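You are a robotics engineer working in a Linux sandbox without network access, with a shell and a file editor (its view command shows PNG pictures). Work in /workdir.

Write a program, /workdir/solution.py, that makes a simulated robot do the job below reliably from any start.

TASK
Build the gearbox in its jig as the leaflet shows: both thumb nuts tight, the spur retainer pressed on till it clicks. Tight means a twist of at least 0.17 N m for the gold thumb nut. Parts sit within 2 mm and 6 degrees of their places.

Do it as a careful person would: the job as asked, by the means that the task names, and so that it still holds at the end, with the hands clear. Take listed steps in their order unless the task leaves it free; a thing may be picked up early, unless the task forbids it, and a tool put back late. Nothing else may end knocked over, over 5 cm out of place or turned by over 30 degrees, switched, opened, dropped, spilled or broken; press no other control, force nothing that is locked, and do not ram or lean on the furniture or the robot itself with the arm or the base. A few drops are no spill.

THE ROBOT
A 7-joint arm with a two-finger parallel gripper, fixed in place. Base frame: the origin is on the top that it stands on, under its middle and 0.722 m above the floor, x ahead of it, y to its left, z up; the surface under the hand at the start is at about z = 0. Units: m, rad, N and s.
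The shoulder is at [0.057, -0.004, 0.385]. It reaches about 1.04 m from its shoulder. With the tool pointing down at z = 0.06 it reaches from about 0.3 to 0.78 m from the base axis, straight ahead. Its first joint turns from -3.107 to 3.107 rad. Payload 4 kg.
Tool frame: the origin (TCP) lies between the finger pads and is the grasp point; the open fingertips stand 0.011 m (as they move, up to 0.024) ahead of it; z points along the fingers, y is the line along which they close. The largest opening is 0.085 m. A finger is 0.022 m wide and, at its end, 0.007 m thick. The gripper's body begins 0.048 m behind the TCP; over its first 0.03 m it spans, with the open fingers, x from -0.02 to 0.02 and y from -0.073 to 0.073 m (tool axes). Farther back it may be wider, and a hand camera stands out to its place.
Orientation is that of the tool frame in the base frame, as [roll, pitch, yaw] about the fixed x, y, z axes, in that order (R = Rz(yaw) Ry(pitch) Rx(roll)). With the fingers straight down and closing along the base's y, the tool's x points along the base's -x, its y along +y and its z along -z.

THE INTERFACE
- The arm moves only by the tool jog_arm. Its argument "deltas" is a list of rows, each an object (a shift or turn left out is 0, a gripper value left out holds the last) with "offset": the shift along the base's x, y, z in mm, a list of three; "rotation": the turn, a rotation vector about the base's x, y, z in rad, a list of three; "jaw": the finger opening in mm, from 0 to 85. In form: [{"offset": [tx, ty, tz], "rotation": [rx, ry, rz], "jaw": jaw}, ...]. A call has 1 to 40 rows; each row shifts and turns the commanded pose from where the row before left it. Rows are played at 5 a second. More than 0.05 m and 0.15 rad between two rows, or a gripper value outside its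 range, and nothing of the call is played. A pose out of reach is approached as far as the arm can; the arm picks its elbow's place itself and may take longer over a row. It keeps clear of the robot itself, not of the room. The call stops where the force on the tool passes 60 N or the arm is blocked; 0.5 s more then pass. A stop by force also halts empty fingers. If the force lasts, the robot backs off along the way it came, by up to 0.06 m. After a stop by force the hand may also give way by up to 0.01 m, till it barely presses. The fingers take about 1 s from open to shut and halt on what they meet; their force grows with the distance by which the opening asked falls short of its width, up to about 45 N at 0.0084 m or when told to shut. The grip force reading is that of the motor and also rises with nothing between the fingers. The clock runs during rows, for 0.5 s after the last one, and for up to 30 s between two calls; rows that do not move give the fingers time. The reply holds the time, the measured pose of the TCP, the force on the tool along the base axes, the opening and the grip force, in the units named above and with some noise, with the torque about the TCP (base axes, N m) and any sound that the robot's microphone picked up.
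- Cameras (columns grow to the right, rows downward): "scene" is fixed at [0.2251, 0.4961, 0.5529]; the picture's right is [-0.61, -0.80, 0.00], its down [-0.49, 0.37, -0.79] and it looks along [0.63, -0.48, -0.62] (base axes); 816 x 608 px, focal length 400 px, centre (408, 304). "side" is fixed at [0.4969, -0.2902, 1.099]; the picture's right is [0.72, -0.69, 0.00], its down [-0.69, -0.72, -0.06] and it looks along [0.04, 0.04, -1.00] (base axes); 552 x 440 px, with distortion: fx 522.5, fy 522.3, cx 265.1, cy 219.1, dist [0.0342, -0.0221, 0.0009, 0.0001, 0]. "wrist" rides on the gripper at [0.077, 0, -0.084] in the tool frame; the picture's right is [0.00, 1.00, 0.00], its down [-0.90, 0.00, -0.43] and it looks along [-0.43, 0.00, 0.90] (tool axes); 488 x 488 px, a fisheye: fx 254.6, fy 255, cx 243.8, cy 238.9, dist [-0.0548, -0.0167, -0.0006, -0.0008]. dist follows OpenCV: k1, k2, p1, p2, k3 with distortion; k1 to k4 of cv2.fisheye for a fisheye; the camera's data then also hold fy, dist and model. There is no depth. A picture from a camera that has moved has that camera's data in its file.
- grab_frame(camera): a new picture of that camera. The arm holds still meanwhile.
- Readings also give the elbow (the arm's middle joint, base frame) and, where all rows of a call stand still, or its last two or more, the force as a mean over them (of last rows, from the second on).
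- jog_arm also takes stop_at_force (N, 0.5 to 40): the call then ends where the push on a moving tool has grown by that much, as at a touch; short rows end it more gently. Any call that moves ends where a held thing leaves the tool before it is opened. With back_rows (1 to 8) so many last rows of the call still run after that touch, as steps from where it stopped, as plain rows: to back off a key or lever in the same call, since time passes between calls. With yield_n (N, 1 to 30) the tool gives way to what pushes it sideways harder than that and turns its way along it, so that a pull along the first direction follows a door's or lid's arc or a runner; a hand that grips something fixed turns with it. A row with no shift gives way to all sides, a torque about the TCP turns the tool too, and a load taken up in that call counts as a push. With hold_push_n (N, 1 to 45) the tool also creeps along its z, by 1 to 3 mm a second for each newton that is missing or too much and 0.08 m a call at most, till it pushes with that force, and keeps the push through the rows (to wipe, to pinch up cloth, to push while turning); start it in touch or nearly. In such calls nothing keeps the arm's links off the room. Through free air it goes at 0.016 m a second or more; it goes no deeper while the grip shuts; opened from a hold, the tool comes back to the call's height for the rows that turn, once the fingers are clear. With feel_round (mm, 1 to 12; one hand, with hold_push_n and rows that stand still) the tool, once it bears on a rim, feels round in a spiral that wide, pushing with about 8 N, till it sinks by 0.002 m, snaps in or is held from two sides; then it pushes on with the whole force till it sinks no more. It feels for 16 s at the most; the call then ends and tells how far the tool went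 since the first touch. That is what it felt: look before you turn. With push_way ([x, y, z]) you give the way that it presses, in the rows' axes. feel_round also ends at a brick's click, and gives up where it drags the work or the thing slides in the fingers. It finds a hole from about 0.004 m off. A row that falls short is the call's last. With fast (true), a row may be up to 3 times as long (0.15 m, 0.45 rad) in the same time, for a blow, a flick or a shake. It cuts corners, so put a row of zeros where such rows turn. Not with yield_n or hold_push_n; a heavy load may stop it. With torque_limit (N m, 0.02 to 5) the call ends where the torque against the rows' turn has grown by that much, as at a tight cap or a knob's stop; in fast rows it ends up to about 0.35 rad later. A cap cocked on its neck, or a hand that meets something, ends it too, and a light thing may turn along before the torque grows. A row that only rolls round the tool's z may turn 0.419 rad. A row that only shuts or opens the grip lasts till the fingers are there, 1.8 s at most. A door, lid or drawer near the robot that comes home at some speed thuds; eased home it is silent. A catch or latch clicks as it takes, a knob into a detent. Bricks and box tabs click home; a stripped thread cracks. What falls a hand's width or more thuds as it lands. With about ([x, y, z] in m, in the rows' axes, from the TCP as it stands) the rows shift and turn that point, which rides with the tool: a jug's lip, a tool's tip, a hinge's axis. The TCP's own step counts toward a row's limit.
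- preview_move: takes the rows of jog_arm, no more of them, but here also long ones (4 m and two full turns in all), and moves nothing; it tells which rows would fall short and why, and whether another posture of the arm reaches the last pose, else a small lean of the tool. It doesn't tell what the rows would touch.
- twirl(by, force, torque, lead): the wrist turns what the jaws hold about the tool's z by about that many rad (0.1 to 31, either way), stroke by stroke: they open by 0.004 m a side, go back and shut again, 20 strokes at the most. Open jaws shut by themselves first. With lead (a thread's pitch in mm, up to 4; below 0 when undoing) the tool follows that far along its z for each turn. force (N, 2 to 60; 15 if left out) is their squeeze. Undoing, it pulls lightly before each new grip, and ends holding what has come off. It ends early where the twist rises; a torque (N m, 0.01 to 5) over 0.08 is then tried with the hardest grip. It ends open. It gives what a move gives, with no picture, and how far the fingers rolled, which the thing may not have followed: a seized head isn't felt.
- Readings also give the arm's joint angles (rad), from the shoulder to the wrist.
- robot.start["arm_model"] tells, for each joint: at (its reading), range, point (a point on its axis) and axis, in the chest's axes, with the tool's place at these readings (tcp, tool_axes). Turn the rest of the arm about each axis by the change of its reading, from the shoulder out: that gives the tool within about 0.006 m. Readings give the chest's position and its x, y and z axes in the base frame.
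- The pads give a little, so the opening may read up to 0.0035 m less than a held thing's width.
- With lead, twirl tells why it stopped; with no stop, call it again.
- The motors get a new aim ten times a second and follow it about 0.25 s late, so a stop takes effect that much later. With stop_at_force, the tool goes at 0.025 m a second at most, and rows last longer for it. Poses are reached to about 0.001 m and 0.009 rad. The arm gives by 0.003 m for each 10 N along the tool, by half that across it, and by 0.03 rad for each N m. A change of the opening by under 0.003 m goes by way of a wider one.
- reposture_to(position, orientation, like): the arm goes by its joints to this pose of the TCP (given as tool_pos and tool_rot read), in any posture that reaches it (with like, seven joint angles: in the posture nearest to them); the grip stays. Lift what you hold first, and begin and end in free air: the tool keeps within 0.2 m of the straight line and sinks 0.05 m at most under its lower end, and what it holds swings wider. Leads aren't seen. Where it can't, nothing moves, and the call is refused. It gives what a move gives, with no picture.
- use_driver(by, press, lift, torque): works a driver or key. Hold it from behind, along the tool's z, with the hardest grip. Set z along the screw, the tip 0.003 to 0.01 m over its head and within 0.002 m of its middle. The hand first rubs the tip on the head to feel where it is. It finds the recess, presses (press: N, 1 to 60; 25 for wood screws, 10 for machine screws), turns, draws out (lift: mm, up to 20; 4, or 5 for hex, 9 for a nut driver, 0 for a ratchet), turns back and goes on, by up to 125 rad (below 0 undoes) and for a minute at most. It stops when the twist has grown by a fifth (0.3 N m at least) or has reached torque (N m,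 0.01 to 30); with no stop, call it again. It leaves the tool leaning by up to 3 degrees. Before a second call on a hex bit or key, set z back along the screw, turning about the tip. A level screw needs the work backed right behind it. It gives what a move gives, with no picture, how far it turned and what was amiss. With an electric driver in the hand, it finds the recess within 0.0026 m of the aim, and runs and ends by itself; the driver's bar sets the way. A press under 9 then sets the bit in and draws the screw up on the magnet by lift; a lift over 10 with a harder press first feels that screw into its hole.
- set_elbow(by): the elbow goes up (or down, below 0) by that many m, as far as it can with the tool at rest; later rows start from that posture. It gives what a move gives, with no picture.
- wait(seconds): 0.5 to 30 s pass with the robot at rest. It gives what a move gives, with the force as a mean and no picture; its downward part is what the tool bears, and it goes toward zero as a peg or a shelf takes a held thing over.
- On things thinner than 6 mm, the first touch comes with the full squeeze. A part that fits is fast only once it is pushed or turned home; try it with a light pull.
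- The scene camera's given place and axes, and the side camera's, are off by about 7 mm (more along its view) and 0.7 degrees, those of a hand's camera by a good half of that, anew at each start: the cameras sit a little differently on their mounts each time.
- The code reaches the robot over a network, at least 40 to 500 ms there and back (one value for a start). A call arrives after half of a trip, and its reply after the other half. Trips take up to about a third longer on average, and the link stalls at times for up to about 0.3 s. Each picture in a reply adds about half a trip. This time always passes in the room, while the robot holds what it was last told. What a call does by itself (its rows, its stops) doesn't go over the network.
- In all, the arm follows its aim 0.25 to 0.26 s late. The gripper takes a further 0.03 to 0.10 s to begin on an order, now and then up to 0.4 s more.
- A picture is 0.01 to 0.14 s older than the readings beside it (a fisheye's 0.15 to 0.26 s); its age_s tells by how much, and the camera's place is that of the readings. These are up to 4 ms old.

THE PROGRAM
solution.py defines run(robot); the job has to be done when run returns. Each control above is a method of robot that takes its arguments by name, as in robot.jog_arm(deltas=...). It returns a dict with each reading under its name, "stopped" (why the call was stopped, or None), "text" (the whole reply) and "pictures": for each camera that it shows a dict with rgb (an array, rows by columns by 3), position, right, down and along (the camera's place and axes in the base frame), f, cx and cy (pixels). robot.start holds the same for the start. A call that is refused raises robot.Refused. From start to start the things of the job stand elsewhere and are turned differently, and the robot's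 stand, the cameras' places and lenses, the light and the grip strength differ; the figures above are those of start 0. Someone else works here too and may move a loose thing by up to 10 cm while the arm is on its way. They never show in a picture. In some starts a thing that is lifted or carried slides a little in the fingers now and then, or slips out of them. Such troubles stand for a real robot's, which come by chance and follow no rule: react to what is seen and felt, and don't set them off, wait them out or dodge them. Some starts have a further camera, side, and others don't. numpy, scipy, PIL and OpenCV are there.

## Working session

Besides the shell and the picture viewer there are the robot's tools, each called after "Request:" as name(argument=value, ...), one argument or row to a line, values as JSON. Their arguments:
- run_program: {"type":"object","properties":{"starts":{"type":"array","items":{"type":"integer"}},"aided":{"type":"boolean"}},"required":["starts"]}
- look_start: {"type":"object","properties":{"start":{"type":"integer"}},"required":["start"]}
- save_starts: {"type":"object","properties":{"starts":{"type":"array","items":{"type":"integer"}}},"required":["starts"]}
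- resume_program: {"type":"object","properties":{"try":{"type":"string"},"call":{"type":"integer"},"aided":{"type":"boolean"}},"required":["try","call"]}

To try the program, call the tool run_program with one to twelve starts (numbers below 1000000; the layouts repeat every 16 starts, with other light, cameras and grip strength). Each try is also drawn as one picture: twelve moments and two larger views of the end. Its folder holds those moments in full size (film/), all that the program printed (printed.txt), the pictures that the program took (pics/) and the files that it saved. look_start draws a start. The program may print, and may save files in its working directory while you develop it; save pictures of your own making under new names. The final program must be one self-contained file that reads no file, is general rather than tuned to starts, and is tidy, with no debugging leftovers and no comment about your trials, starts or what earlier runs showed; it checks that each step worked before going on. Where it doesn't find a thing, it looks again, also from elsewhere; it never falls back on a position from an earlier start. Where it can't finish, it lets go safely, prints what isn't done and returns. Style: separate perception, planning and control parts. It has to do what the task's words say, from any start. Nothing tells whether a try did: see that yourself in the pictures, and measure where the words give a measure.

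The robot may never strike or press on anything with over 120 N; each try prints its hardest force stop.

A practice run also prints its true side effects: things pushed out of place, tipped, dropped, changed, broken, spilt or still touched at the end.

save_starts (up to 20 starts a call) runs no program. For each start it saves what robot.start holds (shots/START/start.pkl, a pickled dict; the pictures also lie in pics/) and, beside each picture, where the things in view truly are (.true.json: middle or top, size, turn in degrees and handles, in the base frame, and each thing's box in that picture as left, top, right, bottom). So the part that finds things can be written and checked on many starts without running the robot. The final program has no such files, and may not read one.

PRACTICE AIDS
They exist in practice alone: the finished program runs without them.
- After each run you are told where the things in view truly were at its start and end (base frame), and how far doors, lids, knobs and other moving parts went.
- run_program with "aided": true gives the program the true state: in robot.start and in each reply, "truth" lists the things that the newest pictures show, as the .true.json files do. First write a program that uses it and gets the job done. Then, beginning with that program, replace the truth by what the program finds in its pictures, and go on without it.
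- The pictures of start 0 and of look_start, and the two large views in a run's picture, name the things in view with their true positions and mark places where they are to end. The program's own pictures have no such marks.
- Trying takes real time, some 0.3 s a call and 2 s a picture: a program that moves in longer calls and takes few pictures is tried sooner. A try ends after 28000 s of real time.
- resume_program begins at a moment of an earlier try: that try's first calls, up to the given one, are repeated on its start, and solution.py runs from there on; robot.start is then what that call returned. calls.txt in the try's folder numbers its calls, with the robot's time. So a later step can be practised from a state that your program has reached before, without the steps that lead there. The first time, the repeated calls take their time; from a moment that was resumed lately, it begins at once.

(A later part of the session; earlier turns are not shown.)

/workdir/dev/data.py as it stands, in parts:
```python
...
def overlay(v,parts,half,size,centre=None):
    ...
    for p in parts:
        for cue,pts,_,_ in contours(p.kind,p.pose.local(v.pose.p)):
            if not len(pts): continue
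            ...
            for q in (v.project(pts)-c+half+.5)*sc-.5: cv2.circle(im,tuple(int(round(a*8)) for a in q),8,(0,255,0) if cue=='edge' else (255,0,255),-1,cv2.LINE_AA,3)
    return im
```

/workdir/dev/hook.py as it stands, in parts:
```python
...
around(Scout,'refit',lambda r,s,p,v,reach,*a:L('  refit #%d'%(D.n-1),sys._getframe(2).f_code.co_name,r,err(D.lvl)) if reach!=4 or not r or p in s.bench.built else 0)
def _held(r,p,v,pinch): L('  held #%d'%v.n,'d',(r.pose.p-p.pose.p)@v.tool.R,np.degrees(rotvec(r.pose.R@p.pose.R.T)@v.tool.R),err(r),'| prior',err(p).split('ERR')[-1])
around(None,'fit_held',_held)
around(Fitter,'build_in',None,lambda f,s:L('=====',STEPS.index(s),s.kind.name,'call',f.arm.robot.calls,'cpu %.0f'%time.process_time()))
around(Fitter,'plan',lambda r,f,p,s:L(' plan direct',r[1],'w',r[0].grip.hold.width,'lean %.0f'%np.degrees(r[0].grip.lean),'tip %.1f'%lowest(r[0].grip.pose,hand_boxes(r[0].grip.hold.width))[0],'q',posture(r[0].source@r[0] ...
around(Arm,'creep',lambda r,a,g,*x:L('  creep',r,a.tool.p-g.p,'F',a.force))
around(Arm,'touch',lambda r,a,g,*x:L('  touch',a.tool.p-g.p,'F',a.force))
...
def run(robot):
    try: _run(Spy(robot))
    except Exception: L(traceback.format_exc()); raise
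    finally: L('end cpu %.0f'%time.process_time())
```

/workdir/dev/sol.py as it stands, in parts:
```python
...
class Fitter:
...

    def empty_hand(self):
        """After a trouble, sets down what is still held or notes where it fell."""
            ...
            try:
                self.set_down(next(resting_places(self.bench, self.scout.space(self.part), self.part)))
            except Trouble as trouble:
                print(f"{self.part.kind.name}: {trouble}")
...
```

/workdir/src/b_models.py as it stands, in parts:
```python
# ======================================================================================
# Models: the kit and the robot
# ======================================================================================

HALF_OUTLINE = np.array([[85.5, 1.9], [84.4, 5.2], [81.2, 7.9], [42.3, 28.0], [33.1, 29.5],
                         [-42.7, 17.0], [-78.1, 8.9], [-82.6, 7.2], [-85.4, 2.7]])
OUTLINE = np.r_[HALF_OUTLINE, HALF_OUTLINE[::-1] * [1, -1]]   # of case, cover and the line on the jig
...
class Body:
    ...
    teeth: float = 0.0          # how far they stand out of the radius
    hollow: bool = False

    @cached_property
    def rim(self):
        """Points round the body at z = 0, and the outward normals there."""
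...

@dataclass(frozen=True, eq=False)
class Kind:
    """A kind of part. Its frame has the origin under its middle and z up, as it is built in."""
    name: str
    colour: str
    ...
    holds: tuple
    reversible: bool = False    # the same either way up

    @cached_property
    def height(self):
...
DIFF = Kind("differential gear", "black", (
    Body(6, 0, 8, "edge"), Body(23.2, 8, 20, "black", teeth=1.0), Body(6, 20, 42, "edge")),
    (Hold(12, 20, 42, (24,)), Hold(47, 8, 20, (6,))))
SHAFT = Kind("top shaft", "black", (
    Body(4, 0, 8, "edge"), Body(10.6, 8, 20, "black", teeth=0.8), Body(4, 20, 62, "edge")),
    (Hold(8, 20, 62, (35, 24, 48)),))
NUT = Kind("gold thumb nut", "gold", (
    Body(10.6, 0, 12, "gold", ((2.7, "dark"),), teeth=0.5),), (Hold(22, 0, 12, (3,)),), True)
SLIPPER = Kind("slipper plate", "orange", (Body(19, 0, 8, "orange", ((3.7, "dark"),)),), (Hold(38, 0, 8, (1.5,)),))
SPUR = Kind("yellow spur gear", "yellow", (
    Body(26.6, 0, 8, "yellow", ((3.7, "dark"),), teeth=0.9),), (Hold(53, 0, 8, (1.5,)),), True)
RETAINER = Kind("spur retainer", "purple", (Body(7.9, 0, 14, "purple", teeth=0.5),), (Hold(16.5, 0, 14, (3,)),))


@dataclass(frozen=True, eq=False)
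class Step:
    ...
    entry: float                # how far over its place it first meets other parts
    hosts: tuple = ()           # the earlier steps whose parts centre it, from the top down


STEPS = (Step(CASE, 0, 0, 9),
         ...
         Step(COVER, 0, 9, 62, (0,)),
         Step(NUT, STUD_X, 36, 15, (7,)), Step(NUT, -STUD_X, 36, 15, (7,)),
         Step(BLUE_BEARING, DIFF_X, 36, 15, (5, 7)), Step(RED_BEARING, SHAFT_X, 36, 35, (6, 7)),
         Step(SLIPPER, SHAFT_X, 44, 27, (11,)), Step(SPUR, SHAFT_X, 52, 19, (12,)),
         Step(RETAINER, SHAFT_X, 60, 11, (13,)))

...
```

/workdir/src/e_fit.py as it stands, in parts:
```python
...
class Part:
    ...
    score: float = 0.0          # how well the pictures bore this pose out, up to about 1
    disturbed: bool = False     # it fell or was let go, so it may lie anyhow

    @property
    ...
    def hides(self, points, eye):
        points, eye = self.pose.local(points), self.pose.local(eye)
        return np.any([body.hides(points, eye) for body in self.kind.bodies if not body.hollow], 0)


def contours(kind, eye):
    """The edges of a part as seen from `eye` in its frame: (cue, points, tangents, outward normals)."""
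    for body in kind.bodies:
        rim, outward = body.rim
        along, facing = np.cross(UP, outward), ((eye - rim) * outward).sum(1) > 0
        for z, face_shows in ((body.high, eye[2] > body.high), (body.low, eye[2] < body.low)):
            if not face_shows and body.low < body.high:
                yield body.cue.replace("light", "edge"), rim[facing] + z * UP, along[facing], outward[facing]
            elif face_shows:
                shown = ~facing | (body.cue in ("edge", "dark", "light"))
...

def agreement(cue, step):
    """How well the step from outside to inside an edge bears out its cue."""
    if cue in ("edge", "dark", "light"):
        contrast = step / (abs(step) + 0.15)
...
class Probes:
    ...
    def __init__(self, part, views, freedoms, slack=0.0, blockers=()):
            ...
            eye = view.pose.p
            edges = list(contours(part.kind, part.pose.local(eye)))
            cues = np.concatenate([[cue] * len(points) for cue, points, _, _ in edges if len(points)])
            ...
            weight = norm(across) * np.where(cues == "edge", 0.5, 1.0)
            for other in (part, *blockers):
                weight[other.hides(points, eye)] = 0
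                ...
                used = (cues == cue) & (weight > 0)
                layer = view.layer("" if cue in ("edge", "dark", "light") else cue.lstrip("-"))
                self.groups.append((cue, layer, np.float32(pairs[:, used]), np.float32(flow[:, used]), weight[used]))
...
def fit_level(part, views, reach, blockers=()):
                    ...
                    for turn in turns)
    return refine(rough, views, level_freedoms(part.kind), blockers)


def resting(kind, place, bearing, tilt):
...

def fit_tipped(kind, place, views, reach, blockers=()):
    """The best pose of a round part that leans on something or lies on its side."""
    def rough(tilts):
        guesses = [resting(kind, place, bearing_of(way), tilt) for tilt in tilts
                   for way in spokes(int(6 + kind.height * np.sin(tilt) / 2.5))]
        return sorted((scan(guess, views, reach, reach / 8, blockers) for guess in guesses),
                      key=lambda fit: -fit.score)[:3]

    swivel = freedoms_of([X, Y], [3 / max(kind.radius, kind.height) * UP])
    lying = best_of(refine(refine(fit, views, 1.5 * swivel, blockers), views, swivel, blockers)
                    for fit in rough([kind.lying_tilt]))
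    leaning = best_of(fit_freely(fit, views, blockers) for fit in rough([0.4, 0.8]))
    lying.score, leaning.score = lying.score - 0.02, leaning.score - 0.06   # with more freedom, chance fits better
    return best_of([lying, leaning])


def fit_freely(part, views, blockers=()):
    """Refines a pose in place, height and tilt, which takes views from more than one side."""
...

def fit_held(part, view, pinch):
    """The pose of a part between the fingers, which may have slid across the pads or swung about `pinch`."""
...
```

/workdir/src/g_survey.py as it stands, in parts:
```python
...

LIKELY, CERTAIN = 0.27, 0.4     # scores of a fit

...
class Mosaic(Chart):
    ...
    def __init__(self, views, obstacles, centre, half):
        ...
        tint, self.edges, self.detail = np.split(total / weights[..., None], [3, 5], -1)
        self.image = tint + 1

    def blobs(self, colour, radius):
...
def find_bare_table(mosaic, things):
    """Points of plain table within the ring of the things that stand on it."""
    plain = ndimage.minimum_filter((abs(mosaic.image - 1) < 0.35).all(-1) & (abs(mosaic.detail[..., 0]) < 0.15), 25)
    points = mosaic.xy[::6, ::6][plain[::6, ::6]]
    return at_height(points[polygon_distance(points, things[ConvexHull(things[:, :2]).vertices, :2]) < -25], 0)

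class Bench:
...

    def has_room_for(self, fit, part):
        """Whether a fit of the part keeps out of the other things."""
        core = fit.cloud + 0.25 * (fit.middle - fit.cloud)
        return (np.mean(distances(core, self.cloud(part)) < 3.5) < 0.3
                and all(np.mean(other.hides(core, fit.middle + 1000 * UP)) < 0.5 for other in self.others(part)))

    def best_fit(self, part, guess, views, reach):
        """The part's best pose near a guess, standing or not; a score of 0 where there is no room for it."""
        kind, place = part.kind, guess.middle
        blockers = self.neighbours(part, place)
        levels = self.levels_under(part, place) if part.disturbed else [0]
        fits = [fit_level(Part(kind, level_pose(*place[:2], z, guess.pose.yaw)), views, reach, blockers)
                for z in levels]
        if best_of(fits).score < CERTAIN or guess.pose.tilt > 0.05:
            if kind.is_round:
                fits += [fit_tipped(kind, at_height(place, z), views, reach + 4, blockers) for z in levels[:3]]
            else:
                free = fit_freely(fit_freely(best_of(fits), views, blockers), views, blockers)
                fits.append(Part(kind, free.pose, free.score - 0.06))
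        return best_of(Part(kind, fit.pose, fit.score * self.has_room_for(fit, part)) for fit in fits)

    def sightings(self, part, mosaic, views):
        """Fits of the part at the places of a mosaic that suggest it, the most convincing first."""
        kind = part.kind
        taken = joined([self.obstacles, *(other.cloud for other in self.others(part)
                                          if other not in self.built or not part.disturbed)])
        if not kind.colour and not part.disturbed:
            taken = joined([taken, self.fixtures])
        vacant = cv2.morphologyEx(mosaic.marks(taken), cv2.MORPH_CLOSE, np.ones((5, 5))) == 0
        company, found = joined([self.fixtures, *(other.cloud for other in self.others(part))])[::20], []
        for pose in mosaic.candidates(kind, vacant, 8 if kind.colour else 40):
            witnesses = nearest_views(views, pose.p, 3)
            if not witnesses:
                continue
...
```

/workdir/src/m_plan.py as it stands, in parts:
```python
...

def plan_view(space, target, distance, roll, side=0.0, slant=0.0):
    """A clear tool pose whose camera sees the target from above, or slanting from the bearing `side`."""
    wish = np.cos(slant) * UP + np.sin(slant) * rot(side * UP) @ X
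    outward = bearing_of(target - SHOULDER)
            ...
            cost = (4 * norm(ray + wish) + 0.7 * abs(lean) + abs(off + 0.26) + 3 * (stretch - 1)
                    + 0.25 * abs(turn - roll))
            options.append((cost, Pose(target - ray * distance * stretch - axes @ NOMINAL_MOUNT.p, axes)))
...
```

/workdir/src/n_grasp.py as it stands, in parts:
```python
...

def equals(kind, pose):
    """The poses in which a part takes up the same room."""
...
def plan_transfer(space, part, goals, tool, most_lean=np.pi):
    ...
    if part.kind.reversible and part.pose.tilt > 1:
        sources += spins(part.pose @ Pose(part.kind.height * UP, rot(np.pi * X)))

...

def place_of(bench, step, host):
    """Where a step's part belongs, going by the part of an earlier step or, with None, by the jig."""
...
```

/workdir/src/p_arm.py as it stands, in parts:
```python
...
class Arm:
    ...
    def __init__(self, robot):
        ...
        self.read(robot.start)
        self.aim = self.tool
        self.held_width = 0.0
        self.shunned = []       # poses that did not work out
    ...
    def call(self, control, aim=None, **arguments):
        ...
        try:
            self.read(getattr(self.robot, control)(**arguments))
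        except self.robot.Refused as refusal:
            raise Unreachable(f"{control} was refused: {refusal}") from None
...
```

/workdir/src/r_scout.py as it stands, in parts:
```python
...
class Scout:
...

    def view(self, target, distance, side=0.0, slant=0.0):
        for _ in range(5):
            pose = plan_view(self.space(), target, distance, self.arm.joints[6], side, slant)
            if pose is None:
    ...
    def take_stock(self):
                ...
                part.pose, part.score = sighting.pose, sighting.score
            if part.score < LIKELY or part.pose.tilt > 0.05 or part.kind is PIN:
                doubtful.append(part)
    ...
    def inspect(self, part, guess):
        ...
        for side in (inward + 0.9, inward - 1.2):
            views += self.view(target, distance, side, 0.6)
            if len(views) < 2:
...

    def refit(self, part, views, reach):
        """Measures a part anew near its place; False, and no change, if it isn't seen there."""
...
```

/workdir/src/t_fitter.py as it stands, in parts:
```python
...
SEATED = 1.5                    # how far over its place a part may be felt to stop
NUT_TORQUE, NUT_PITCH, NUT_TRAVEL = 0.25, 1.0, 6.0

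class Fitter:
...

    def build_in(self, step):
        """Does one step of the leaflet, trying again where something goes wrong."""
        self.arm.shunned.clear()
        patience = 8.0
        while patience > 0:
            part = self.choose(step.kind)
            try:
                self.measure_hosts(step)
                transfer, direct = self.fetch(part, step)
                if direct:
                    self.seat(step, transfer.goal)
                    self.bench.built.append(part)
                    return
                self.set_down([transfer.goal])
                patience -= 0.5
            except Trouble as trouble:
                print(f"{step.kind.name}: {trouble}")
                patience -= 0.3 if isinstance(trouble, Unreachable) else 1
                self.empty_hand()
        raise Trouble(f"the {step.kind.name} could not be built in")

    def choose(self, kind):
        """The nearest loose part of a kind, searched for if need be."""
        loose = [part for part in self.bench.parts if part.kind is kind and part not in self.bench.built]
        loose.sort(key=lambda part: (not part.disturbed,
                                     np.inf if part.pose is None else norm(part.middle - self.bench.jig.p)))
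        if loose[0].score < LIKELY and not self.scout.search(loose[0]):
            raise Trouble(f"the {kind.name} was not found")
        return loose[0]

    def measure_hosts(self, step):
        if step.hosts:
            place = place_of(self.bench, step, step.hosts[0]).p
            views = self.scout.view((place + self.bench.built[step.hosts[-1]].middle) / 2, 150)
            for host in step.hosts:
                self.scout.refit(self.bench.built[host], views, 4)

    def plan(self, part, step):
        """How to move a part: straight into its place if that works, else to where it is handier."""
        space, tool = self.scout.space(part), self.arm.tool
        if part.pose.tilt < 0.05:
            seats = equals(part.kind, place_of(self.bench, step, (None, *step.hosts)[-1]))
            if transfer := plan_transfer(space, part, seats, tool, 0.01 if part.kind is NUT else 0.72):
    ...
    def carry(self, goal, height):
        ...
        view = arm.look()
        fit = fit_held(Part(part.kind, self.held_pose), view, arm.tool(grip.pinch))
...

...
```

```bash
cd /workdir && cat > tmp/ed.py <<'E'
import sys
def sub(f,a,b,n=1):
    s=open('/workdir/'+f).read(); assert s.count(a)==n,(f,a[:60],s.count(a)); open('/workdir/'+f,'w').write(s.replace(a,b))
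def cut(f,a,b,new):
    s=open('/workdir/'+f).read(); assert s.count(a)==1,(f,a,s.count(a)); i=s.index(a); j=s.index(b,i) if b else len(s)
    open('/workdir/'+f,'w').write(s[:i]+new+s[j:])
E
cat > tmp/e1.py <<'E'
from ed import *
f='src/b_models.py'
sub(f,'''    reversible: bool = False    # the same either way up
''','''    reversible: bool = False    # the same either way up
    rests: tuple = (np.pi / 2,)     # the tilts at which it can lie once it has fallen over
''')
cut(f,'''    @cached_property
    def lying_tilt''','''    @cached_property
    def cloud''','')
sub(f,"Hold(47, 8, 20, (6,))))","Hold(47, 8, 20, (6,))), rests=(2.23, 0.425))")
sub(f,"(Hold(8, 20, 62, (35, 24, 48)),))","(Hold(8, 20, 62, (35, 24, 48)),), rests=(1.73,))")
cut(f,'NUT = Kind','SPUR = Kind','''NUT = Kind("gold thumb nut", "gold", (
    Body(7.6, 0, 2.4, "gold", ((2.9, "dark"),)), Body(10.6, 2.4, 12, "gold", ((2.9, "dark"),), teeth=0.5)),
    (Hold(22, 2.4, 12, (3,)),), rests=(np.pi / 2, np.pi))
SLIPPER = Kind("slipper plate", "orange", (
    Body(19, 0, 8, "orange", ((3.7, "dark"),)),), (Hold(38, 0, 8, (1.5,)),), True)
''')
cut(f,'RETAINER = Kind','\n\n@dataclass(frozen=True, eq=False)\nclass Step','''RETAINER = Kind("spur retainer", "purple", (
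    Body(4, 0, 0, "dark"), Body(7.9, 0, 14, "purple", teeth=0.5)), (Hold(16.5, 0, 14, (3,)),), rests=(np.pi / 2, np.pi))
''')
sub(f,'''from the top down
''','''from the top down
    proud: float = 0.0          # how far over its place it rests until it is fastened
''')
sub(f,"Step(NUT, STUD_X, 36, 15, (7,)), Step(NUT, -STUD_X, 36, 15, (7,))","Step(NUT, STUD_X, 36, 15, (7,), 6), Step(NUT, -STUD_X, 36, 15, (7,), 6)")
sub(f,"60, 11, (13,)))","60, 11, (13,), 4))")

f='src/e_fit.py'
sub(f,'''    disturbed: bool = False     # it fell or was let go, so it may lie anyhow
''','''    disturbed: bool = False     # it fell or was knocked, so it may lie anyhow and on anything
    setbacks: int = 0
''')
cut(f,'def fit_tipped','def fit_freely','''def fit_tipped(kind, place, views, reach, blockers=()):
    """The best pose of a round part that has fallen over or leans on something."""
    def rough(*tilts):
        guesses = [resting(kind, place, bearing_of(way), tilt) for tilt in tilts
                   for way in spokes(1 if tilt == np.pi else int(6 + kind.height * np.sin(tilt) / 2.5))]
        return sorted((scan(guess, views, reach, reach / 8, blockers) for guess in guesses),
                      key=lambda fit: -fit.score)[:3]

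    swivel = freedoms_of([X, Y], [3 / max(kind.radius, kind.height) * UP])
    lying = [refine(refine(fit, views, 1.5 * swivel, blockers), views, swivel, blockers)
             for tilt in kind.rests for fit in rough(tilt)]
    leaning = [fit_freely(fit, views, blockers) for fit in rough(0.4, 0.8)]
    return best_of(Part(kind, fit.pose, fit.score - handicap)     # with more freedom, chance fits better
                   for fits, handicap in ((lying, 0.02), (leaning, 0.06)) for fit in fits if fit.pose.tilt > 0.2)


''')
cut(f,'def fit_held',None,'''def fit_held(part, view):
    """The pose of a part between the fingers, where it may have slid across the pads."""
    across = unit(np.cross(UP, view.tool.R[:, 1]))
    slides = np.arange(-36, 37) / 4
    scores = Probes(part, [view], freedoms_of([across])).rate(slides[:, None])
    best = np.argmax(scores - 0.03 * abs(slides) - 0.04 * (slides != 0))
    fit = Part(part.kind, part.pose.shifted(slides[best] * across), scores[best])
    return fit if part.kind.is_round else refine(fit, [view], freedoms_of([0.7 * across], [0.01 * UP]))


''')

f='src/n_grasp.py'
sub(f,"kind.lying_tilt","kind.rests[0]")
cut(f,'def place_of',None,'''def place_of(bench, step):
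    """Where a step's part belongs, going by the part that centres it or else by the jig."""
    host = bench.built[step.hosts[0]] if step.hosts else Part(CASE, bench.jig)
    x, y, _ = host.pose.p if host.kind.is_round else host.pose(step.x * X)
    return level_pose(x, y, JIG_HEIGHT + step.z, host.pose.yaw)


def is_in_place(bench, step, part):
    """Whether a part stands on its station, no higher than it may before it is fastened."""
    place = place_of(bench, step)
    *aside, over = part.pose.p - place.p
    skew = part.pose.tilt if part.kind.is_round else part.pose.angle_to(place)
    return skew < 0.1 and norm(aside) < 3 and -2 < over < step.proud + 2


''')

f='src/g_survey.py'
sub(f,"LIKELY, CERTAIN = 0.27, 0.4     # scores of a fit","FAINT, LIKELY, CERTAIN = 0.18, 0.27, 0.4     # scores of a fit")
sub(f,"        self.image = tint + 1\n","        self.image, self.seen = tint + 1, weights > 0.02\n")
sub(f,'''    plain = ndimage.minimum_filter((abs(mosaic.image - 1) < 0.35).all(-1) & (abs(mosaic.detail[..., 0]) < 0.15), 25)
    points = mosaic.xy[::6, ::6][plain[::6, ::6]]
''','''    plain = mosaic.seen & (abs(mosaic.image - 1) < 0.35).all(-1) & (abs(mosaic.detail[..., 0]) < 0.15)
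    points = mosaic.xy[::6, ::6][ndimage.minimum_filter(plain, 25)[::6, ::6]]
''')
cut(f,'    def has_room_for','    def sightings','''    def has_room_for(self, fit, part):
        """Whether a fit of the part keeps out of the other things and isn't merely their shadow."""
        core = fit.cloud + 0.25 * (fit.middle - fit.cloud)
        covers = [] if part.kind.colour in HUES else self.others(part)
        return (np.mean(distances(core, self.cloud(part)) < 3.5) < 0.3
                and all(np.mean(other.hides(core, fit.middle + 1000 * UP)) < 0.5 for other in covers))

    def best_fit(self, part, guess, views, reach):
        """The part's best pose near a guess, standing or not; a score of 0 where there is no room for it."""
        kind, place = part.kind, guess.middle
        blockers = self.neighbours(part, place)
        levels = self.levels_under(part, place) if part.disturbed else [0]
        fits = [fit_level(Part(kind, level_pose(*place[:2], z, guess.pose.yaw)), views, reach, blockers)
                for z in levels]
        if not kind.is_round:
            free = fit_freely(fit_freely(best_of(fits), views, blockers), views, blockers)
            fits.append(Part(kind, free.pose, free.score - 0.06))
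        elif best_of(fits).score < CERTAIN or guess.pose.tilt > 0.05 or part.disturbed or len(kind.rests) > 1:
            fits += [fit_tipped(kind, at_height(place, z), views, reach + 4, blockers) for z in levels[:3]]
        fits = [Part(kind, fit.pose, fit.score * self.has_room_for(fit, part)) for fit in fits]
        return best_of(fits + self.fits_in_place(part, place, views))

    def fits_in_place(self, part, near, views):
        """Fits of the part on the station that is next to be filled, if that is near."""
        step = STEPS[len(self.built)]
        place = place_of(self, step)
        if part.kind is not step.kind or not part.disturbed or norm((place.p - near)[:2]) > 25:
            return []
        blockers = self.neighbours(part, place.p)
        return [refine(Part(part.kind, place.shifted(rise * UP)), views, 0.5 * level_freedoms(part.kind), blockers)
                for rise in np.arange(0, step.entry + 1, 3)]

''')

f='src/r_scout.py'
sub(f,"or part.kind is PIN:","or part.kind in (PIN, DIFF):")
cut(f,'    def refit',None,'''    def refit(self, part, views, reach, least=LIKELY):
        """Measures a part anew near its place; False, and no change, if it isn't seen there."""
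        fit = fit_level(part, views, reach, self.bench.neighbours(part, part.middle)) if views else Part(part.kind)
        if fit.score > least and part.pose.tilt < 0.05:
            part.pose = fit.pose
        return fit.score > least

    def confirm(self, part):
        """Measures a part and its loose neighbours from where the hand is."""
        views = [self.arm.look()]
        for other in self.bench.neighbours(part, part.middle):
            if other not in self.bench.built:
                self.refit(other, views, 4)
        return self.refit(part, views, 6, 0.24)


''')

f='src/t_fitter.py'
sub(f,"NUT_TORQUE, NUT_PITCH, NUT_TRAVEL = 0.25, 1.0, 6.0","NUT_TORQUE, NUT_PITCH = 0.25, 1.0")
cut(f,'    def build_in','    def plan(','''    def build_in(self, step):
        """Does one step of the leaflet, trying again where something goes wrong."""
        self.arm.shunned.clear()
        patience = 8.0
        while patience > 0:
            part = self.choose(step.kind)
            try:
                if is_in_place(self.bench, step, part) or self.bring(part, step):
                    self.fasten(part, step)
                    self.bench.built.append(part)
                    return
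                patience -= 0.5
            except Trouble as trouble:
                print(f"{step.kind.name}: {trouble}")
                patience -= 0.3 if isinstance(trouble, Unreachable) else 1
                part.setbacks += 1
                self.empty_hand()
        raise Trouble(f"the {step.kind.name} could not be built in")

    def choose(self, kind):
        """The handiest loose part of a kind, searched for if need be."""
        def bother(part):
            if part.pose is None:
                return 3000
            hemmed_in = distances(part.cloud, self.bench.cloud(part)).min() < 5
            return norm(part.middle - self.bench.jig.p) + 1000 * (hemmed_in + part.setbacks // 2)

        part = min((part for part in self.bench.parts if part.kind is kind and part not in self.bench.built),
                   key=lambda part: (not part.disturbed, bother(part)))
        if part.score < LIKELY and not self.scout.search(part):
            raise Trouble(f"the {kind.name} was not found")
        return part

    def bring(self, part, step):
        """Moves a part; True if it is then in its place, False if it has only been made handier."""
        self.measure_hosts(step)
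        transfer, direct = self.fetch(part, step)
        if direct:
            self.seat(step, transfer.goal)
        else:
            self.set_down([transfer.goal])
        return direct

    def measure_hosts(self, step):
        if step.hosts:
            views = self.scout.view((place_of(self.bench, step).p + self.bench.built[step.hosts[-1]].middle) / 2, 150)
            for host in step.hosts:
                self.scout.refit(self.bench.built[host], views, 4, FAINT)

''')
sub(f,"place_of(self.bench, step, (None, *step.hosts)[-1]))","place_of(self.bench, step))")
sub(f,'''        view = arm.look()
        fit = fit_held(Part(part.kind, self.held_pose), view, arm.tool(grip.pinch))
        if fit.score > LIKELY and (not part.kind.is_round or not fit.pose.is_near(self.held_pose, 1.0, 0.05)):
''','''        view = arm.look()
        fit = fit_held(Part(part.kind, self.held_pose), view)
        if fit.score > LIKELY:
''')
sub(f,'''        part.pose = Pose(at_height(part.pose.p, goal.p[2]), goal.R)
''','''        part.pose, part.score = Pose(at_height(part.pose.p, goal.p[2]), goal.R), 0.0
''')
sub(f,'''            part = self.part
            if self.arm.held_width:
''','''            part, came_from = self.part, self.arm.came_from.p - self.arm.tool.p
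            if self.arm.held_width:
''')
sub(f,"part.pose, part.score, part.disturbed = level_pose(*part.pose.p[:2], 0, part.pose.yaw), 0.0, True",
"part.pose = level_pose(*(part.pose.p + came_from / 2)[:2], 0, part.pose.yaw)\n            part.score, part.disturbed = 0.0, True")
cut(f,'    def seat(','    def sink(','''    def seat(self, step, goal):
        """Puts the held part into its place, lets go and looks whether it has stayed there."""
        arm, part = self.arm, self.part
        entry = goal.shifted(step.entry * UP)
        self.carry(entry, 20)
        hover = arm.aim
        arm.creep((entry @ self.grip.pose).shifted(3 * UP), 0.35)
        hand = goal @ self.grip.pose
        went_in = self.sink(hand, step.proud)
        if step.kind is RETAINER:
            went_in = self.press_held()
        if went_in and step.kind is NUT and arm.tool.p[2] - hand.p[2] < SEATED:
            self.grip, went_in = Grip(self.grip.hold, overturned(NUT) @ self.grip.pose), False
        if not went_in:
            arm.line(Pose(at_height(arm.aim.p, hover.p[2]), arm.aim.R), step=5)
            raise Trouble("it did not go into its place as it should")
        self.let_go()
        part.pose, part.disturbed = goal.shifted(np.clip(part.pose.p[2] - goal.p[2], 0, step.proud) * UP), False
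        if not self.scout.refit(part, [arm.look()], 2, FAINT):
            part.score, part.disturbed = 0.0, True
            raise Trouble("it is not seen in its place")

''')
cut(f,'    def tighten',None,'''    def fasten(self, part, step):
        place = place_of(self.bench, step)
        seat = Pose(at_height((part.pose.p + place.p) / 2, place.p[2]))
        try:
            if step.kind is NUT:
                self.tighten(part, seat)
            elif step.kind is RETAINER:
                self.press_home(part, seat)
        except Trouble:
            part.score, part.disturbed = 0.0, True
            raise
        part.pose = Pose(at_height(part.pose.p, place.p[2]), part.pose.R)

    def stand_over(self, part, seat, opening):
        """Brings the empty hand upright over a part; gives the tool pose that would hold it on its seat."""
        arm, grip = self.arm, min(grips(part.kind), key=lambda option: option[0])[1]
        pose = plan_handhold(self.scout.space(part), spins(seat), grip, arm.tool, True)[1]
        if pose is None:
            raise Unreachable("there is no room for the hand over it")
        hand = pose @ grip.pose
        arm.jaw(opening)
        if not arm.tool.is_near(hand.shifted(STANDOFF * UP), 15, 0.3):
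            arm.travel(hand.shifted(STANDOFF * UP), self.scout.space())
        return hand

    def tighten(self, nut, seat):
        arm, opening = self.arm, NUT.holds[0].width + SPARE_OPENING
        hand = self.stand_over(nut, seat, opening)
        for _ in range(5):
            arm.creep(hand.shifted(2.5 * UP), 0.8)
            arm.call("twirl", by=20, force=20, torque=NUT_TORQUE, lead=NUT_PITCH)
            outcome = arm.reply["text"]
            arm.jaw(opening)
            if "rose to the torque" in outcome or "nothing" in outcome:
                break
        arm.shift(STANDOFF * UP, step=12)
        if "rose to the torque" not in outcome:
            raise Trouble("it did not come tight")

    def press_held(self):
        arm = self.arm
        for force in (10, 15, 20, 25, 35, 45):
            arm.press(force)
            if "click" in arm.reply["text"]:
                break
        arm.shift(arm.force[2] / 3.3 * UP)
        return True

    def press_home(self, retainer, seat):
        arm = self.arm
        hand = self.stand_over(retainer, seat, 0)
        arm.creep(hand.shifted(25 * UP))
        arm.touch(hand)
        self.press_held()
        arm.shift(STANDOFF * UP, step=12)


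''')
sub('src/n_grasp.py',"part.pose @ Pose(part.kind.height * UP, rot(np.pi * X))","part.pose @ overturned(part.kind)")
sub('src/n_grasp.py','''def equals(''','''def overturned(kind):
    return Pose(kind.height * UP, rot(np.pi * X))


def equals(''')
f='src/p_arm.py'
sub(f,"        self.aim = self.tool\n        self.held","        self.aim = self.came_from = self.tool\n        self.held")
sub(f,'''        try:
            self.read(getattr''','''        self.came_from = self.tool
        try:
            self.read(getattr''')
f='dev/hook.py'
cut(f,"def _held(r,p,v,pinch)","around(None,'fit_held'","def _held(r,p,v): L('  held #%d'%v.n,'d',(r.pose.p-p.pose.p)@v.tool.R,'s%.2f'%r.score,err(r).split('ERR')[-1],'| prior',err(p).split('ERR')[-1])\n")
sub(f,'''            return r
        return f
''','''                watch(n,r)
                if r['t']>LIMIT and not D.over: D.over=True; raise TimeoutError
            return r
        return f
LIMIT=1900; D.over=False; D.rel=None
def watch(n,r):
    f=D.fitter
    if f is None or f.part is None or not r.get('truth'): D.rel=None; return
    tool=Pose(np.array(r["tool_pos"])*1000,Rotation.from_euler("xyz",r["tool_rot"]).as_matrix())
    T=[t for t in r['truth'] if t['name']==f.part.kind.name and 'centre' in t]
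    if not T: return
    t=min(T,key=lambda t:norm(np.array(t['centre'])*1000-tool.p)); rel=tool.local(np.array(t['centre'])*1000)
    if D.rel is None: D.rel=f.grip.pose.local(f.part.kind.height/2*UP)
    if norm(rel-D.rel)>1.6: L('  SLID',n,'t %.1f'%r['t'],rel-D.rel,'tilt',t['tilt'],'open %.1f'%(r['opening']*1000)); D.rel=rel
''')
sub(f,"    except Exception: L(","    except TimeoutError: L('!! LIMIT')\n    except Exception: L(")
sub(f,"around(Arm,'creep',lambda r,a,g,*x:L('  creep',r,a.tool.p-g.p,'F',a.force))","around(Arm,'creep',lambda r,a,g,*x:r and norm(a.tool.p-g.p)<1 or L('  creep',r,a.tool.p-g.p,'F',a.force))")
E
cd tmp && python3 e1.py && cd .. && dev/build.sh dev/hook.py && cat tmp/t11.py
```

```text
import sys; sys.path.insert(0,'dev')
from data import *
from scipy.spatial import Delaunay
W=pickle.load(open('tmp/worlds.pkl','rb'))
t0=time.time(); print([len(grips(k)) for k in KINDS.values()],time.time()-t0)
for s,w in W.items():
    B=Bench(()); B.obstacles=w['ob']; B.fixtures=w['fx']; jig=Pose(*w['jig'])
    B.parts=[Part(KINDS[n],Pose(p,R)) for n,p,R in w['parts']]
    g=Chart(jig.p,500,12).xy.reshape(-1,2); B.bare_table=at_height(g[Delaunay(np.array([p.pose.p[:2] for p in B.parts]+[[0,0]])).find_simplex(g)>=0],0)
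    out=[]; todo=list(B.parts); tool=Pose(jig.p+100*UP,attitude(bearing_of(jig.p-SHOULDER))); T0=time.time()
    for st in STEPS:
        c=[p for p in todo if p.kind is st.kind]
        if not c: out.append('missing '+st.kind.name); continue
        part=min(c,key=lambda p:norm(p.pose.p-jig.p)); todo.remove(part); t0=time.time()
        seat=jig@Pose((st.x,0,st.z)); sp=Space(B.cloud(part)); how='seat'
        r=plan_grip(sp,part,equals(st.kind,seat),tool,0.01 if st.kind is NUT else .8) if part.pose.tilt<.05 else None
        for i,goals in enumerate(resting_places(B,sp,part) if not r else ()):
            if r: break
            r=plan_grip(sp,part,goals,tool); how='stage%d'%i
        if not r: out.append('FAIL %s r%.0f'%(st.kind.name,norm(part.pose.p)))
        else:
            g,pick=r; tip=lowest(g.pose,hand_boxes(g.hold.width))[0]
            if how!='seat' or g.lean>.01 or g.hold is not st.kind.holds[0] or abs(tip-g.hold.tips[0])>.1 or time.time()-t0>2:
                out.append('%s %s r%.0f lean%.0f/%.0f w%d tip%.1f c%.1f %.1fs'%(st.kind.name,how,norm(part.pose.p),np.degrees(g.lean),np.degrees(np.pi-pick.tilt)*np.sign(pick.R[2,0]),g.hold.width,tip,contact_length(g),time.time()-t0))
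        part.pose=seat
    print(s,'%.0fs'%(time.time()-T0),' | '.join(out))
```

```bash
cd /workdir && cat > tmp/e2.py <<'E'
from ed import *
f='src/t_fitter.py'
sub(f,'''        if went_in and step.kind is NUT and arm.tool.p[2] - hand.p[2] < SEATED:
            self.grip, went_in = Grip(self.grip.hold, overturned(NUT) @ self.grip.pose), False
        if not went_in:
            arm.line(Pose(at_height(arm.aim.p, hover.p[2]), arm.aim.R), step=5)
            raise Trouble("it did not go into its place as it should")
''','''        missed_thread = step.kind is NUT and arm.tool.p[2] - hand.p[2] < SEATED
        if missed_thread or not went_in:
            arm.line(Pose(at_height(arm.aim.p, hover.p[2]), arm.aim.R), step=5)
            if missed_thread:
                self.put_aside()
                part.pose, part.score = part.pose @ overturned(NUT), CERTAIN
            raise Trouble("it is upside down" if missed_thread else "it did not go into its place")
''')
sub(f,'''                self.set_down(next(resting_places(self.bench, self.scout.space(self.part), self.part)))
''','''                self.put_aside()
''')
sub(f,'''    def empty_hand(''','''    def put_aside(self):
        self.set_down(next(resting_places(self.bench, self.scout.space(self.part), self.part)))

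    def empty_hand(''')
f='src/g_survey.py'
sub(f,'''                for z in levels]
        if not kind.is_round:''','''                for z in levels]
        if guess.pose.tilt > 0.05:
            fits.append(fit_level(guess, views, reach, blockers))
        if not kind.is_round:''')
E
cd tmp && python3 e2.py && cd .. && dev/build.sh dev/hook.py && cat > tmp/t23.py <<'E'
import sys; sys.path.insert(0,'/workdir/dev')
from rd import *
import sol
# all near/slant pairs from old data: does best_fit choose the right tilt?
for run in RUNS:
    info,jig,V=load(run); out=[]
    for i,v in enumerate(V):
        if v.tag.startswith('near') and i+1<len(V) and V[i+1].tag.startswith('slant'):
            t=v.rec['thing']; k=KINDS[t['name']]
            if k not in (NUT,DIFF,RETAINER): continue
            T=[x for x in V[i+1].rec['truth'] if x['name']==k.name and norm(np.array(x['centre'])-t['centre'])<.005]
            if not T: continue
            c=np.array(t['centre'])*1000; B=Bench([k]); B.jig=jig; B.fixtures=jig(JIG_CLOUD); vs=[v,V[i+1]]
            t0=time.time()
            up=fit_level(Part(k,level_pose(*c[:2],0)),vs,10); tp=fit_tipped(k,at_height(c,0),vs,14)
            out.append('%s t%d up%.2f tip%.2f/%.0f %.1fs'%(k.name[:4],t['tilt'],up.score,tp.score,np.degrees(tp.pose.tilt),time.time()-t0))
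    print(run[-7:],' | '.join(out))
info,V=read('runs/012_start12')
for ns in ((129,130),(134,135),(135,)):
    vs=[V[n] for n in ns]; t=[t for t in vs[-1].rec['truth'] if 'nut' in t['name'] and t['tilt']>30][0]; c=np.array(t['centre'])*1000;k=NUT
    up=fit_level(Part(k,level_pose(*c[:2],0)),vs,10); tp=fit_tipped(k,at_height(c,0),vs,14)
    fl=Part(k,tp.pose@overturned(k)); fl=fit_level(fl,vs,5)
    print(ns,t['tilt'],'up%.2f tip%.2f/%.0f flipped %.2f'%(up.score,tp.score,np.degrees(tp.pose.tilt),fl.score))
E
python3 tmp/t23.py
```

```text
_start0 diff t0 up0.49 tip0.45/24 1.2s
_start1 diff t0 up0.53 tip0.44/24 1.4s
_start2 diff t0 up0.58 tip0.52/24 1.4s
_start3 diff t24 up0.31 tip0.49/24 1.2s
_start5 diff t0 up0.45 tip0.39/24 1.1s
_start6 diff t0 up0.52 tip0.40/24 1.4s
_start7 diff t0 up0.58 tip0.45/24 1.3s
_start9 diff t0 up0.58 tip0.53/24 1.3s
start10 diff t0 up0.60 tip0.52/24 1.0s
start11 diff t24 up0.40 tip0.45/24 1.0s
start13 diff t0 up0.24 tip0.29/128 1.0s
start14 diff t0 up0.55 tip0.44/24 1.0s
(129, 130) 90 up0.31 tip0.34/90 flipped 0.31
(134, 135) 180 up0.59 tip0.49/180 flipped 0.59
(135,) 180 up0.61 tip0.44/180 flipped 0.60
```

```bash
cd /workdir && sed -i 's/Body(7.6, 0, 2.4, "gold"/Body(7.6, 0, 2.4, "edge"/' src/b_models.py && dev/build.sh dev/hook.py && cat > tmp/t24.py <<'E'
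import sys; sys.path.insert(0,'/workdir/dev')
from rd import *
ims=[]
for run in [RUNS[i] for i in (0,9,10)]:
    info,jig,V=load(run); out=[]
    for i,v in enumerate(V):
        if v.tag.startswith('near') and i+1<len(V) and V[i+1].tag.startswith('slant'):
            t=v.rec['thing']; k=KINDS[t['name']]
            if k is not DIFF: continue
            c=np.array(t['centre'])*1000;vs=[v,V[i+1]]
            up=fit_level(Part(k,level_pose(*c[:2],0)),vs,10); tp=fit_tipped(k,at_height(c,0),vs,14)
            ims+=[overlay(w,[p],50,300,c) for p in (up,tp) for w in vs]
info,V=read('runs/012_start12')
for ns in ((129,130),(135,137)):
  for n in ns:
    vs=[V[n] for n in (ns if n<131 else [n])]; t=[t for t in vs[-1].rec['truth'] if 'nut' in t['name'] and t['tilt']>30][0]; c=np.array(t['centre'])*1000;k=NUT
    tp=fit_tipped(k,at_height(c,48*(n==137)),vs,14); fl=fit_level(Part(k,tp.pose@overturned(k)),vs,5); print(n,tp.score,fl.score)
    ims.append(overlay(V[n],[tp],35,300))
mont(ims,'tmp/m.png',4)
E
python3 tmp/t24.py
```

```text
129 0.3908060004685833 0.3412843668941308
130 0.3908060004685833 0.3412843668941308
135 0.5407381858100888 0.6032374087161898
137 0.5193013860461386 0.4168278472042611
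```

View /workdir/tmp/m.png

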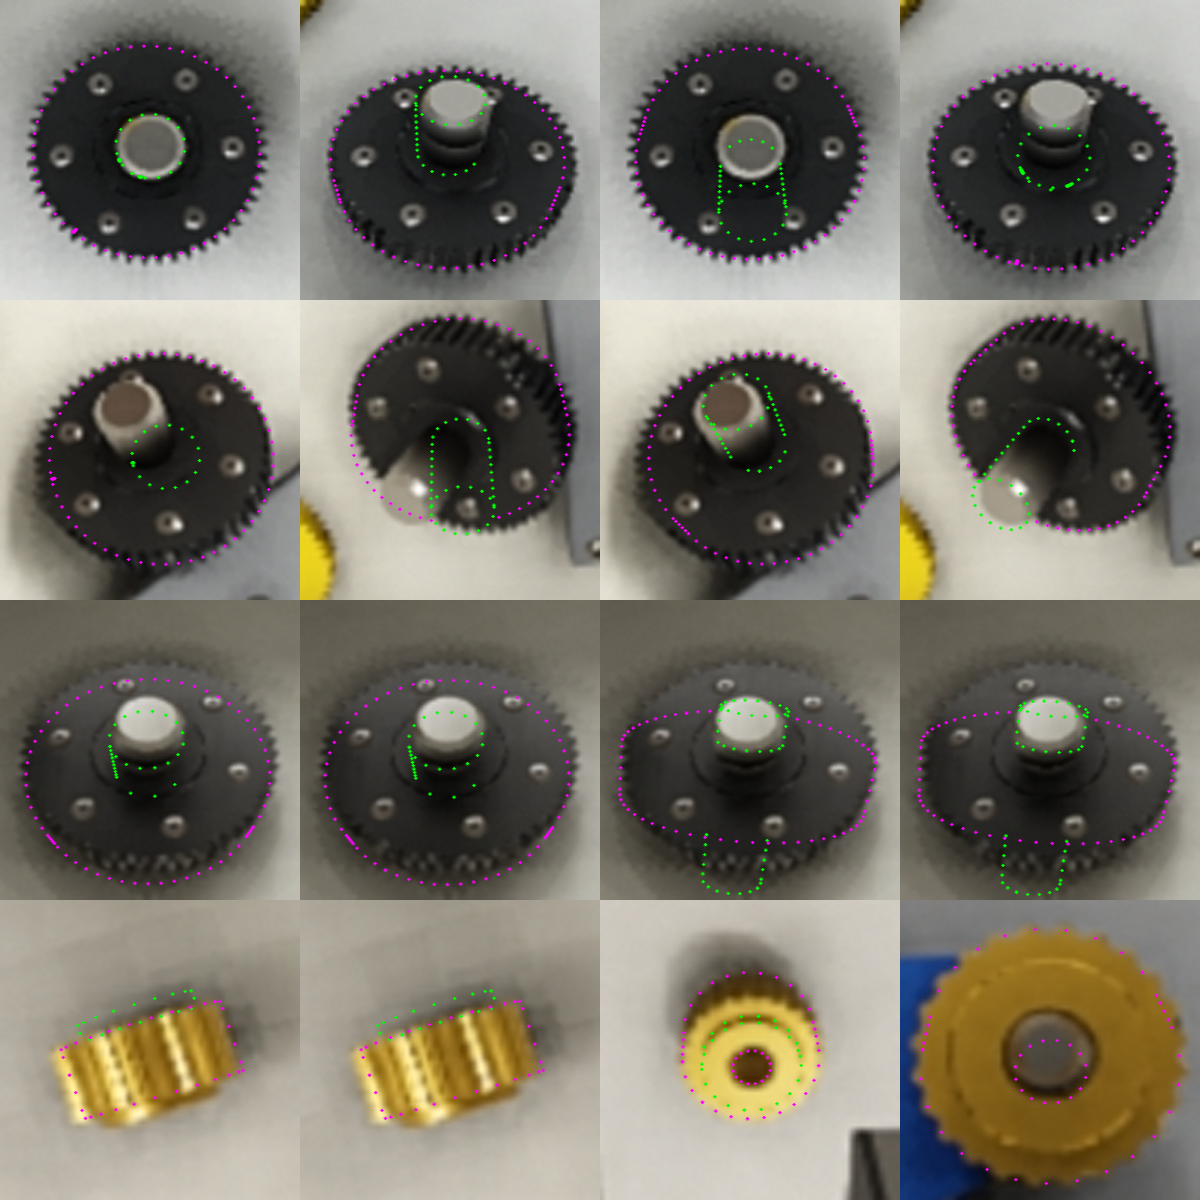

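```bash
cd /workdir && cat > tmp/e3.py <<'E'
from ed import *
f='src/b_models.py'
sub(f,'Body(7.6, 0, 2.4, "edge"','Body(7.6, 0, 2.4, "gold"')
sub(f,'''    hollow: bool = False
''','''    hollow: bool = False
    weight: float = 1.0         # of its edges in a fit
''')
sub(f,'Body(6, 20, 42, "edge")','Body(6, 20, 42, "edge", weight=2.5)')
f='src/e_fit.py'
cut(f,'def contours','def agreement','''def contours(body, eye):
    """The edges of a body as seen from `eye` in its frame: (cue, points, tangents, outward normals)."""
    rim, outward = body.rim
    along, facing = np.cross(UP, outward), ((eye - rim) * outward).sum(1) > 0
    for z, face_shows in ((body.high, eye[2] > body.high), (body.low, eye[2] < body.low)):
        if not face_shows and body.low < body.high:
            yield body.cue.replace("light", "edge"), rim[facing] + z * UP, along[facing], outward[facing]
        elif face_shows:
            shown = ~facing | (body.cue in SHADES)
            yield body.cue, rim[shown] + z * UP, along[shown], outward[shown]
            for radius, cue in body.rings:
                ways = spokes(int(max(16, 2.4 * radius)))
                yield cue, ways * radius + [body.x, 0, z], np.cross(UP, ways), ways
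    if body.radius:
        toward = at_height(eye - body.x * X, 0)
        heights = np.arange(body.low + 1, body.high, 2.5)[:, None]
        for side in (-1, 1):
            way = rot(side * np.arccos(min(body.radius / (norm(toward) + 1e-9), 1)) * UP) @ unit(toward)
            yield (body.cue.replace("light", "edge"), way * body.radius + body.x * X + heights * UP,
                   0 * heights + UP, 0 * heights + way)


''')
sub(f,'''    if cue in ("edge", "dark", "light"):''','''    if cue in SHADES:''')
sub(f,'''"" if cue in ("edge", "dark", "light") else''','''"" if cue in SHADES else''')
sub(f,'''# ======================================================================================


@dataclass(eq=False)''','''# ======================================================================================

SHADES = ("edge", "dark", "light")      # the cues that go by brightness


@dataclass(eq=False)''')
cut(f,'            edges = list(contours','            for other in (part, *blockers)','''            cues, points, along, outward, weight = part.edges(eye)
            across = np.cross(along, unit(points - eye))
            weight *= norm(across) * np.where(cues == "edge", 0.5, 1.0)
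''')
sub(f,'''if not body.hollow], 0)
''','''if not body.hollow], 0)

    def edges(self, eye):
        """Cues, points, tangents, outward normals and weights along the edges that show from `eye`."""
        kind, eye = self.kind, self.pose.local(eye)
        edges = [([cue] * len(points), points, along, outward, [body.weight] * len(points))
                 for body in kind.bodies for cue, points, along, outward in contours(body, eye) if len(points)]
        cues, points, along, outward, weight = map(np.concatenate, zip(*edges))
        cues[(cues == kind.widest.cue) & (cues == kind.colour)
             & kind.widest.hides(points + outward + 50 * unit(points - eye), eye)] = "edge"
        return cues, self.pose(points), along @ self.pose.R.T, outward @ self.pose.R.T, weight
''')
f='dev/data.py'
cut(f,"        for cue,pts,_,_ in contours","    return im",'''        cues,pts,_,_,_=p.edges(v.pose.p); ok=~p.hides(pts,v.pose.p)
        for cue,q in zip(cues[ok],(v.project(pts[ok])-c+half+.5)*sc-.5): cv2.circle(im,tuple(int(round(a*8)) for a in q),8,(0,255,0) if cue=='edge' else (255,0,255),-1,cv2.LINE_AA,3)
''')
f='src/m_plan.py'
sub(f,'''def plan_view(space, target, distance, roll, side=0.0, slant=0.0):
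    """A clear tool pose whose camera sees the target from above, or slanting from the bearing `side`."""
''','''def plan_view(space, target, distance, roll, side, slant, taken):
    """A clear tool pose whose camera sees the target slanting from a side, and not as the views `taken` do."""
    known = [unit(target - view.pose.p) for view in taken]
''')
sub(f,'''                    + 0.25 * abs(turn - roll))''','''                    + 0.25 * abs(turn - roll) + 10 * sum(max(0.45 - norm(ray - other), 0) for other in known))''')
f='src/r_scout.py'
sub(f,"def view(self, target, distance, side=0.0, slant=0.0):","def view(self, target, distance, side=0.0, slant=0.0, taken=()):")
sub(f,"self.arm.joints[6], side, slant)","self.arm.joints[6], side, slant, taken)")
sub(f,"self.view(target, distance, side, 0.6)","self.view(target, distance, side, 0.6, views)")
E
cd tmp && python3 e3.py && cd .. && dev/build.sh dev/hook.py && cat > tmp/t25.py <<'E'
import sys; sys.path.insert(0,'/workdir/dev')
from rd import *
info,V=read('runs/012_start12')
ims=[]
for h,r,hole in itertools.product((1.2,1.8,2.4),(7.4,7.9),(3.0,)):
    k=Kind("gold thumb nut", "gold", (Body(r, 0, h, "gold", ((hole, "dark"),)), Body(10.6, h, 12, "gold", ((hole, "dark"),), teeth=0.5)),(), rests=(np.pi / 2, np.pi))
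    out=[]
    for ns in ((129,),(132,),(133,),(135,),(136,),(137,138),(85,),(91,92),(101,)):
        vs=[V[n] for n in ns]; t=min([t for t in vs[-1].rec['truth'] if 'nut' in t['name']],key=lambda t:norm(np.array(t['centre'])*1000-vs[0].pose.p)); c=np.array(t['centre'])*1000
        if t['tilt']==90: tp=fit_tipped(k,at_height(c,0),vs,8); tp=Part(k,tp.pose if tp.pose.axis@V[129].pose.R[:,1]<0 else tp.pose@overturned(k))
        else: tp=resting(k,at_height(c,c[2]-6),0,np.radians(t['tilt']))
        a=fit_level(tp,vs,3); b=fit_level(Part(k,tp.pose@overturned(k)),vs,3); out.append('%d:%.2f/%.2f'%(t['tilt'],a.score,b.score))
        if (h,r)==(1.8,7.9): ims.append(overlay(vs[-1],[a],35,250))
    print(h,r,' '.join(out))
mont(ims,'tmp/m.png',5)
E
python3 tmp/t25.py
```

```text
1.2 7.4 90:0.44/0.41 90:0.65/0.69 180:0.46/0.42 180:0.56/0.59 180:0.56/0.61 180:0.35/0.30 0:0.66/0.58 0:0.69/0.58 0:0.66/0.58
1.2 7.9 90:0.44/0.41 90:0.64/0.69 180:0.48/0.42 180:0.54/0.59 180:0.56/0.61 180:0.36/0.30 0:0.66/0.58 0:0.69/0.58 0:0.66/0.57
1.8 7.4 90:0.40/0.34 90:0.67/0.72 180:0.49/0.41 180:0.57/0.60 180:0.57/0.61 180:0.39/0.27 0:0.67/0.59 0:0.69/0.58 0:0.68/0.58
1.8 7.9 90:0.40/0.34 90:0.66/0.72 180:0.50/0.41 180:0.56/0.60 180:0.54/0.61 180:0.40/0.27 0:0.67/0.59 0:0.69/0.58 0:0.68/0.58
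2.4 7.4 90:0.36/0.30 90:0.67/0.74 180:0.53/0.41 180:0.57/0.60 180:0.57/0.60 180:0.43/0.25 0:0.69/0.59 0:0.70/0.57 0:0.69/0.58
2.4 7.9 90:0.35/0.30 90:0.68/0.74 180:0.53/0.41 180:0.57/0.60 180:0.56/0.60 180:0.42/0.25 0:0.69/0.60 0:0.70/0.56 0:0.69/0.58
```

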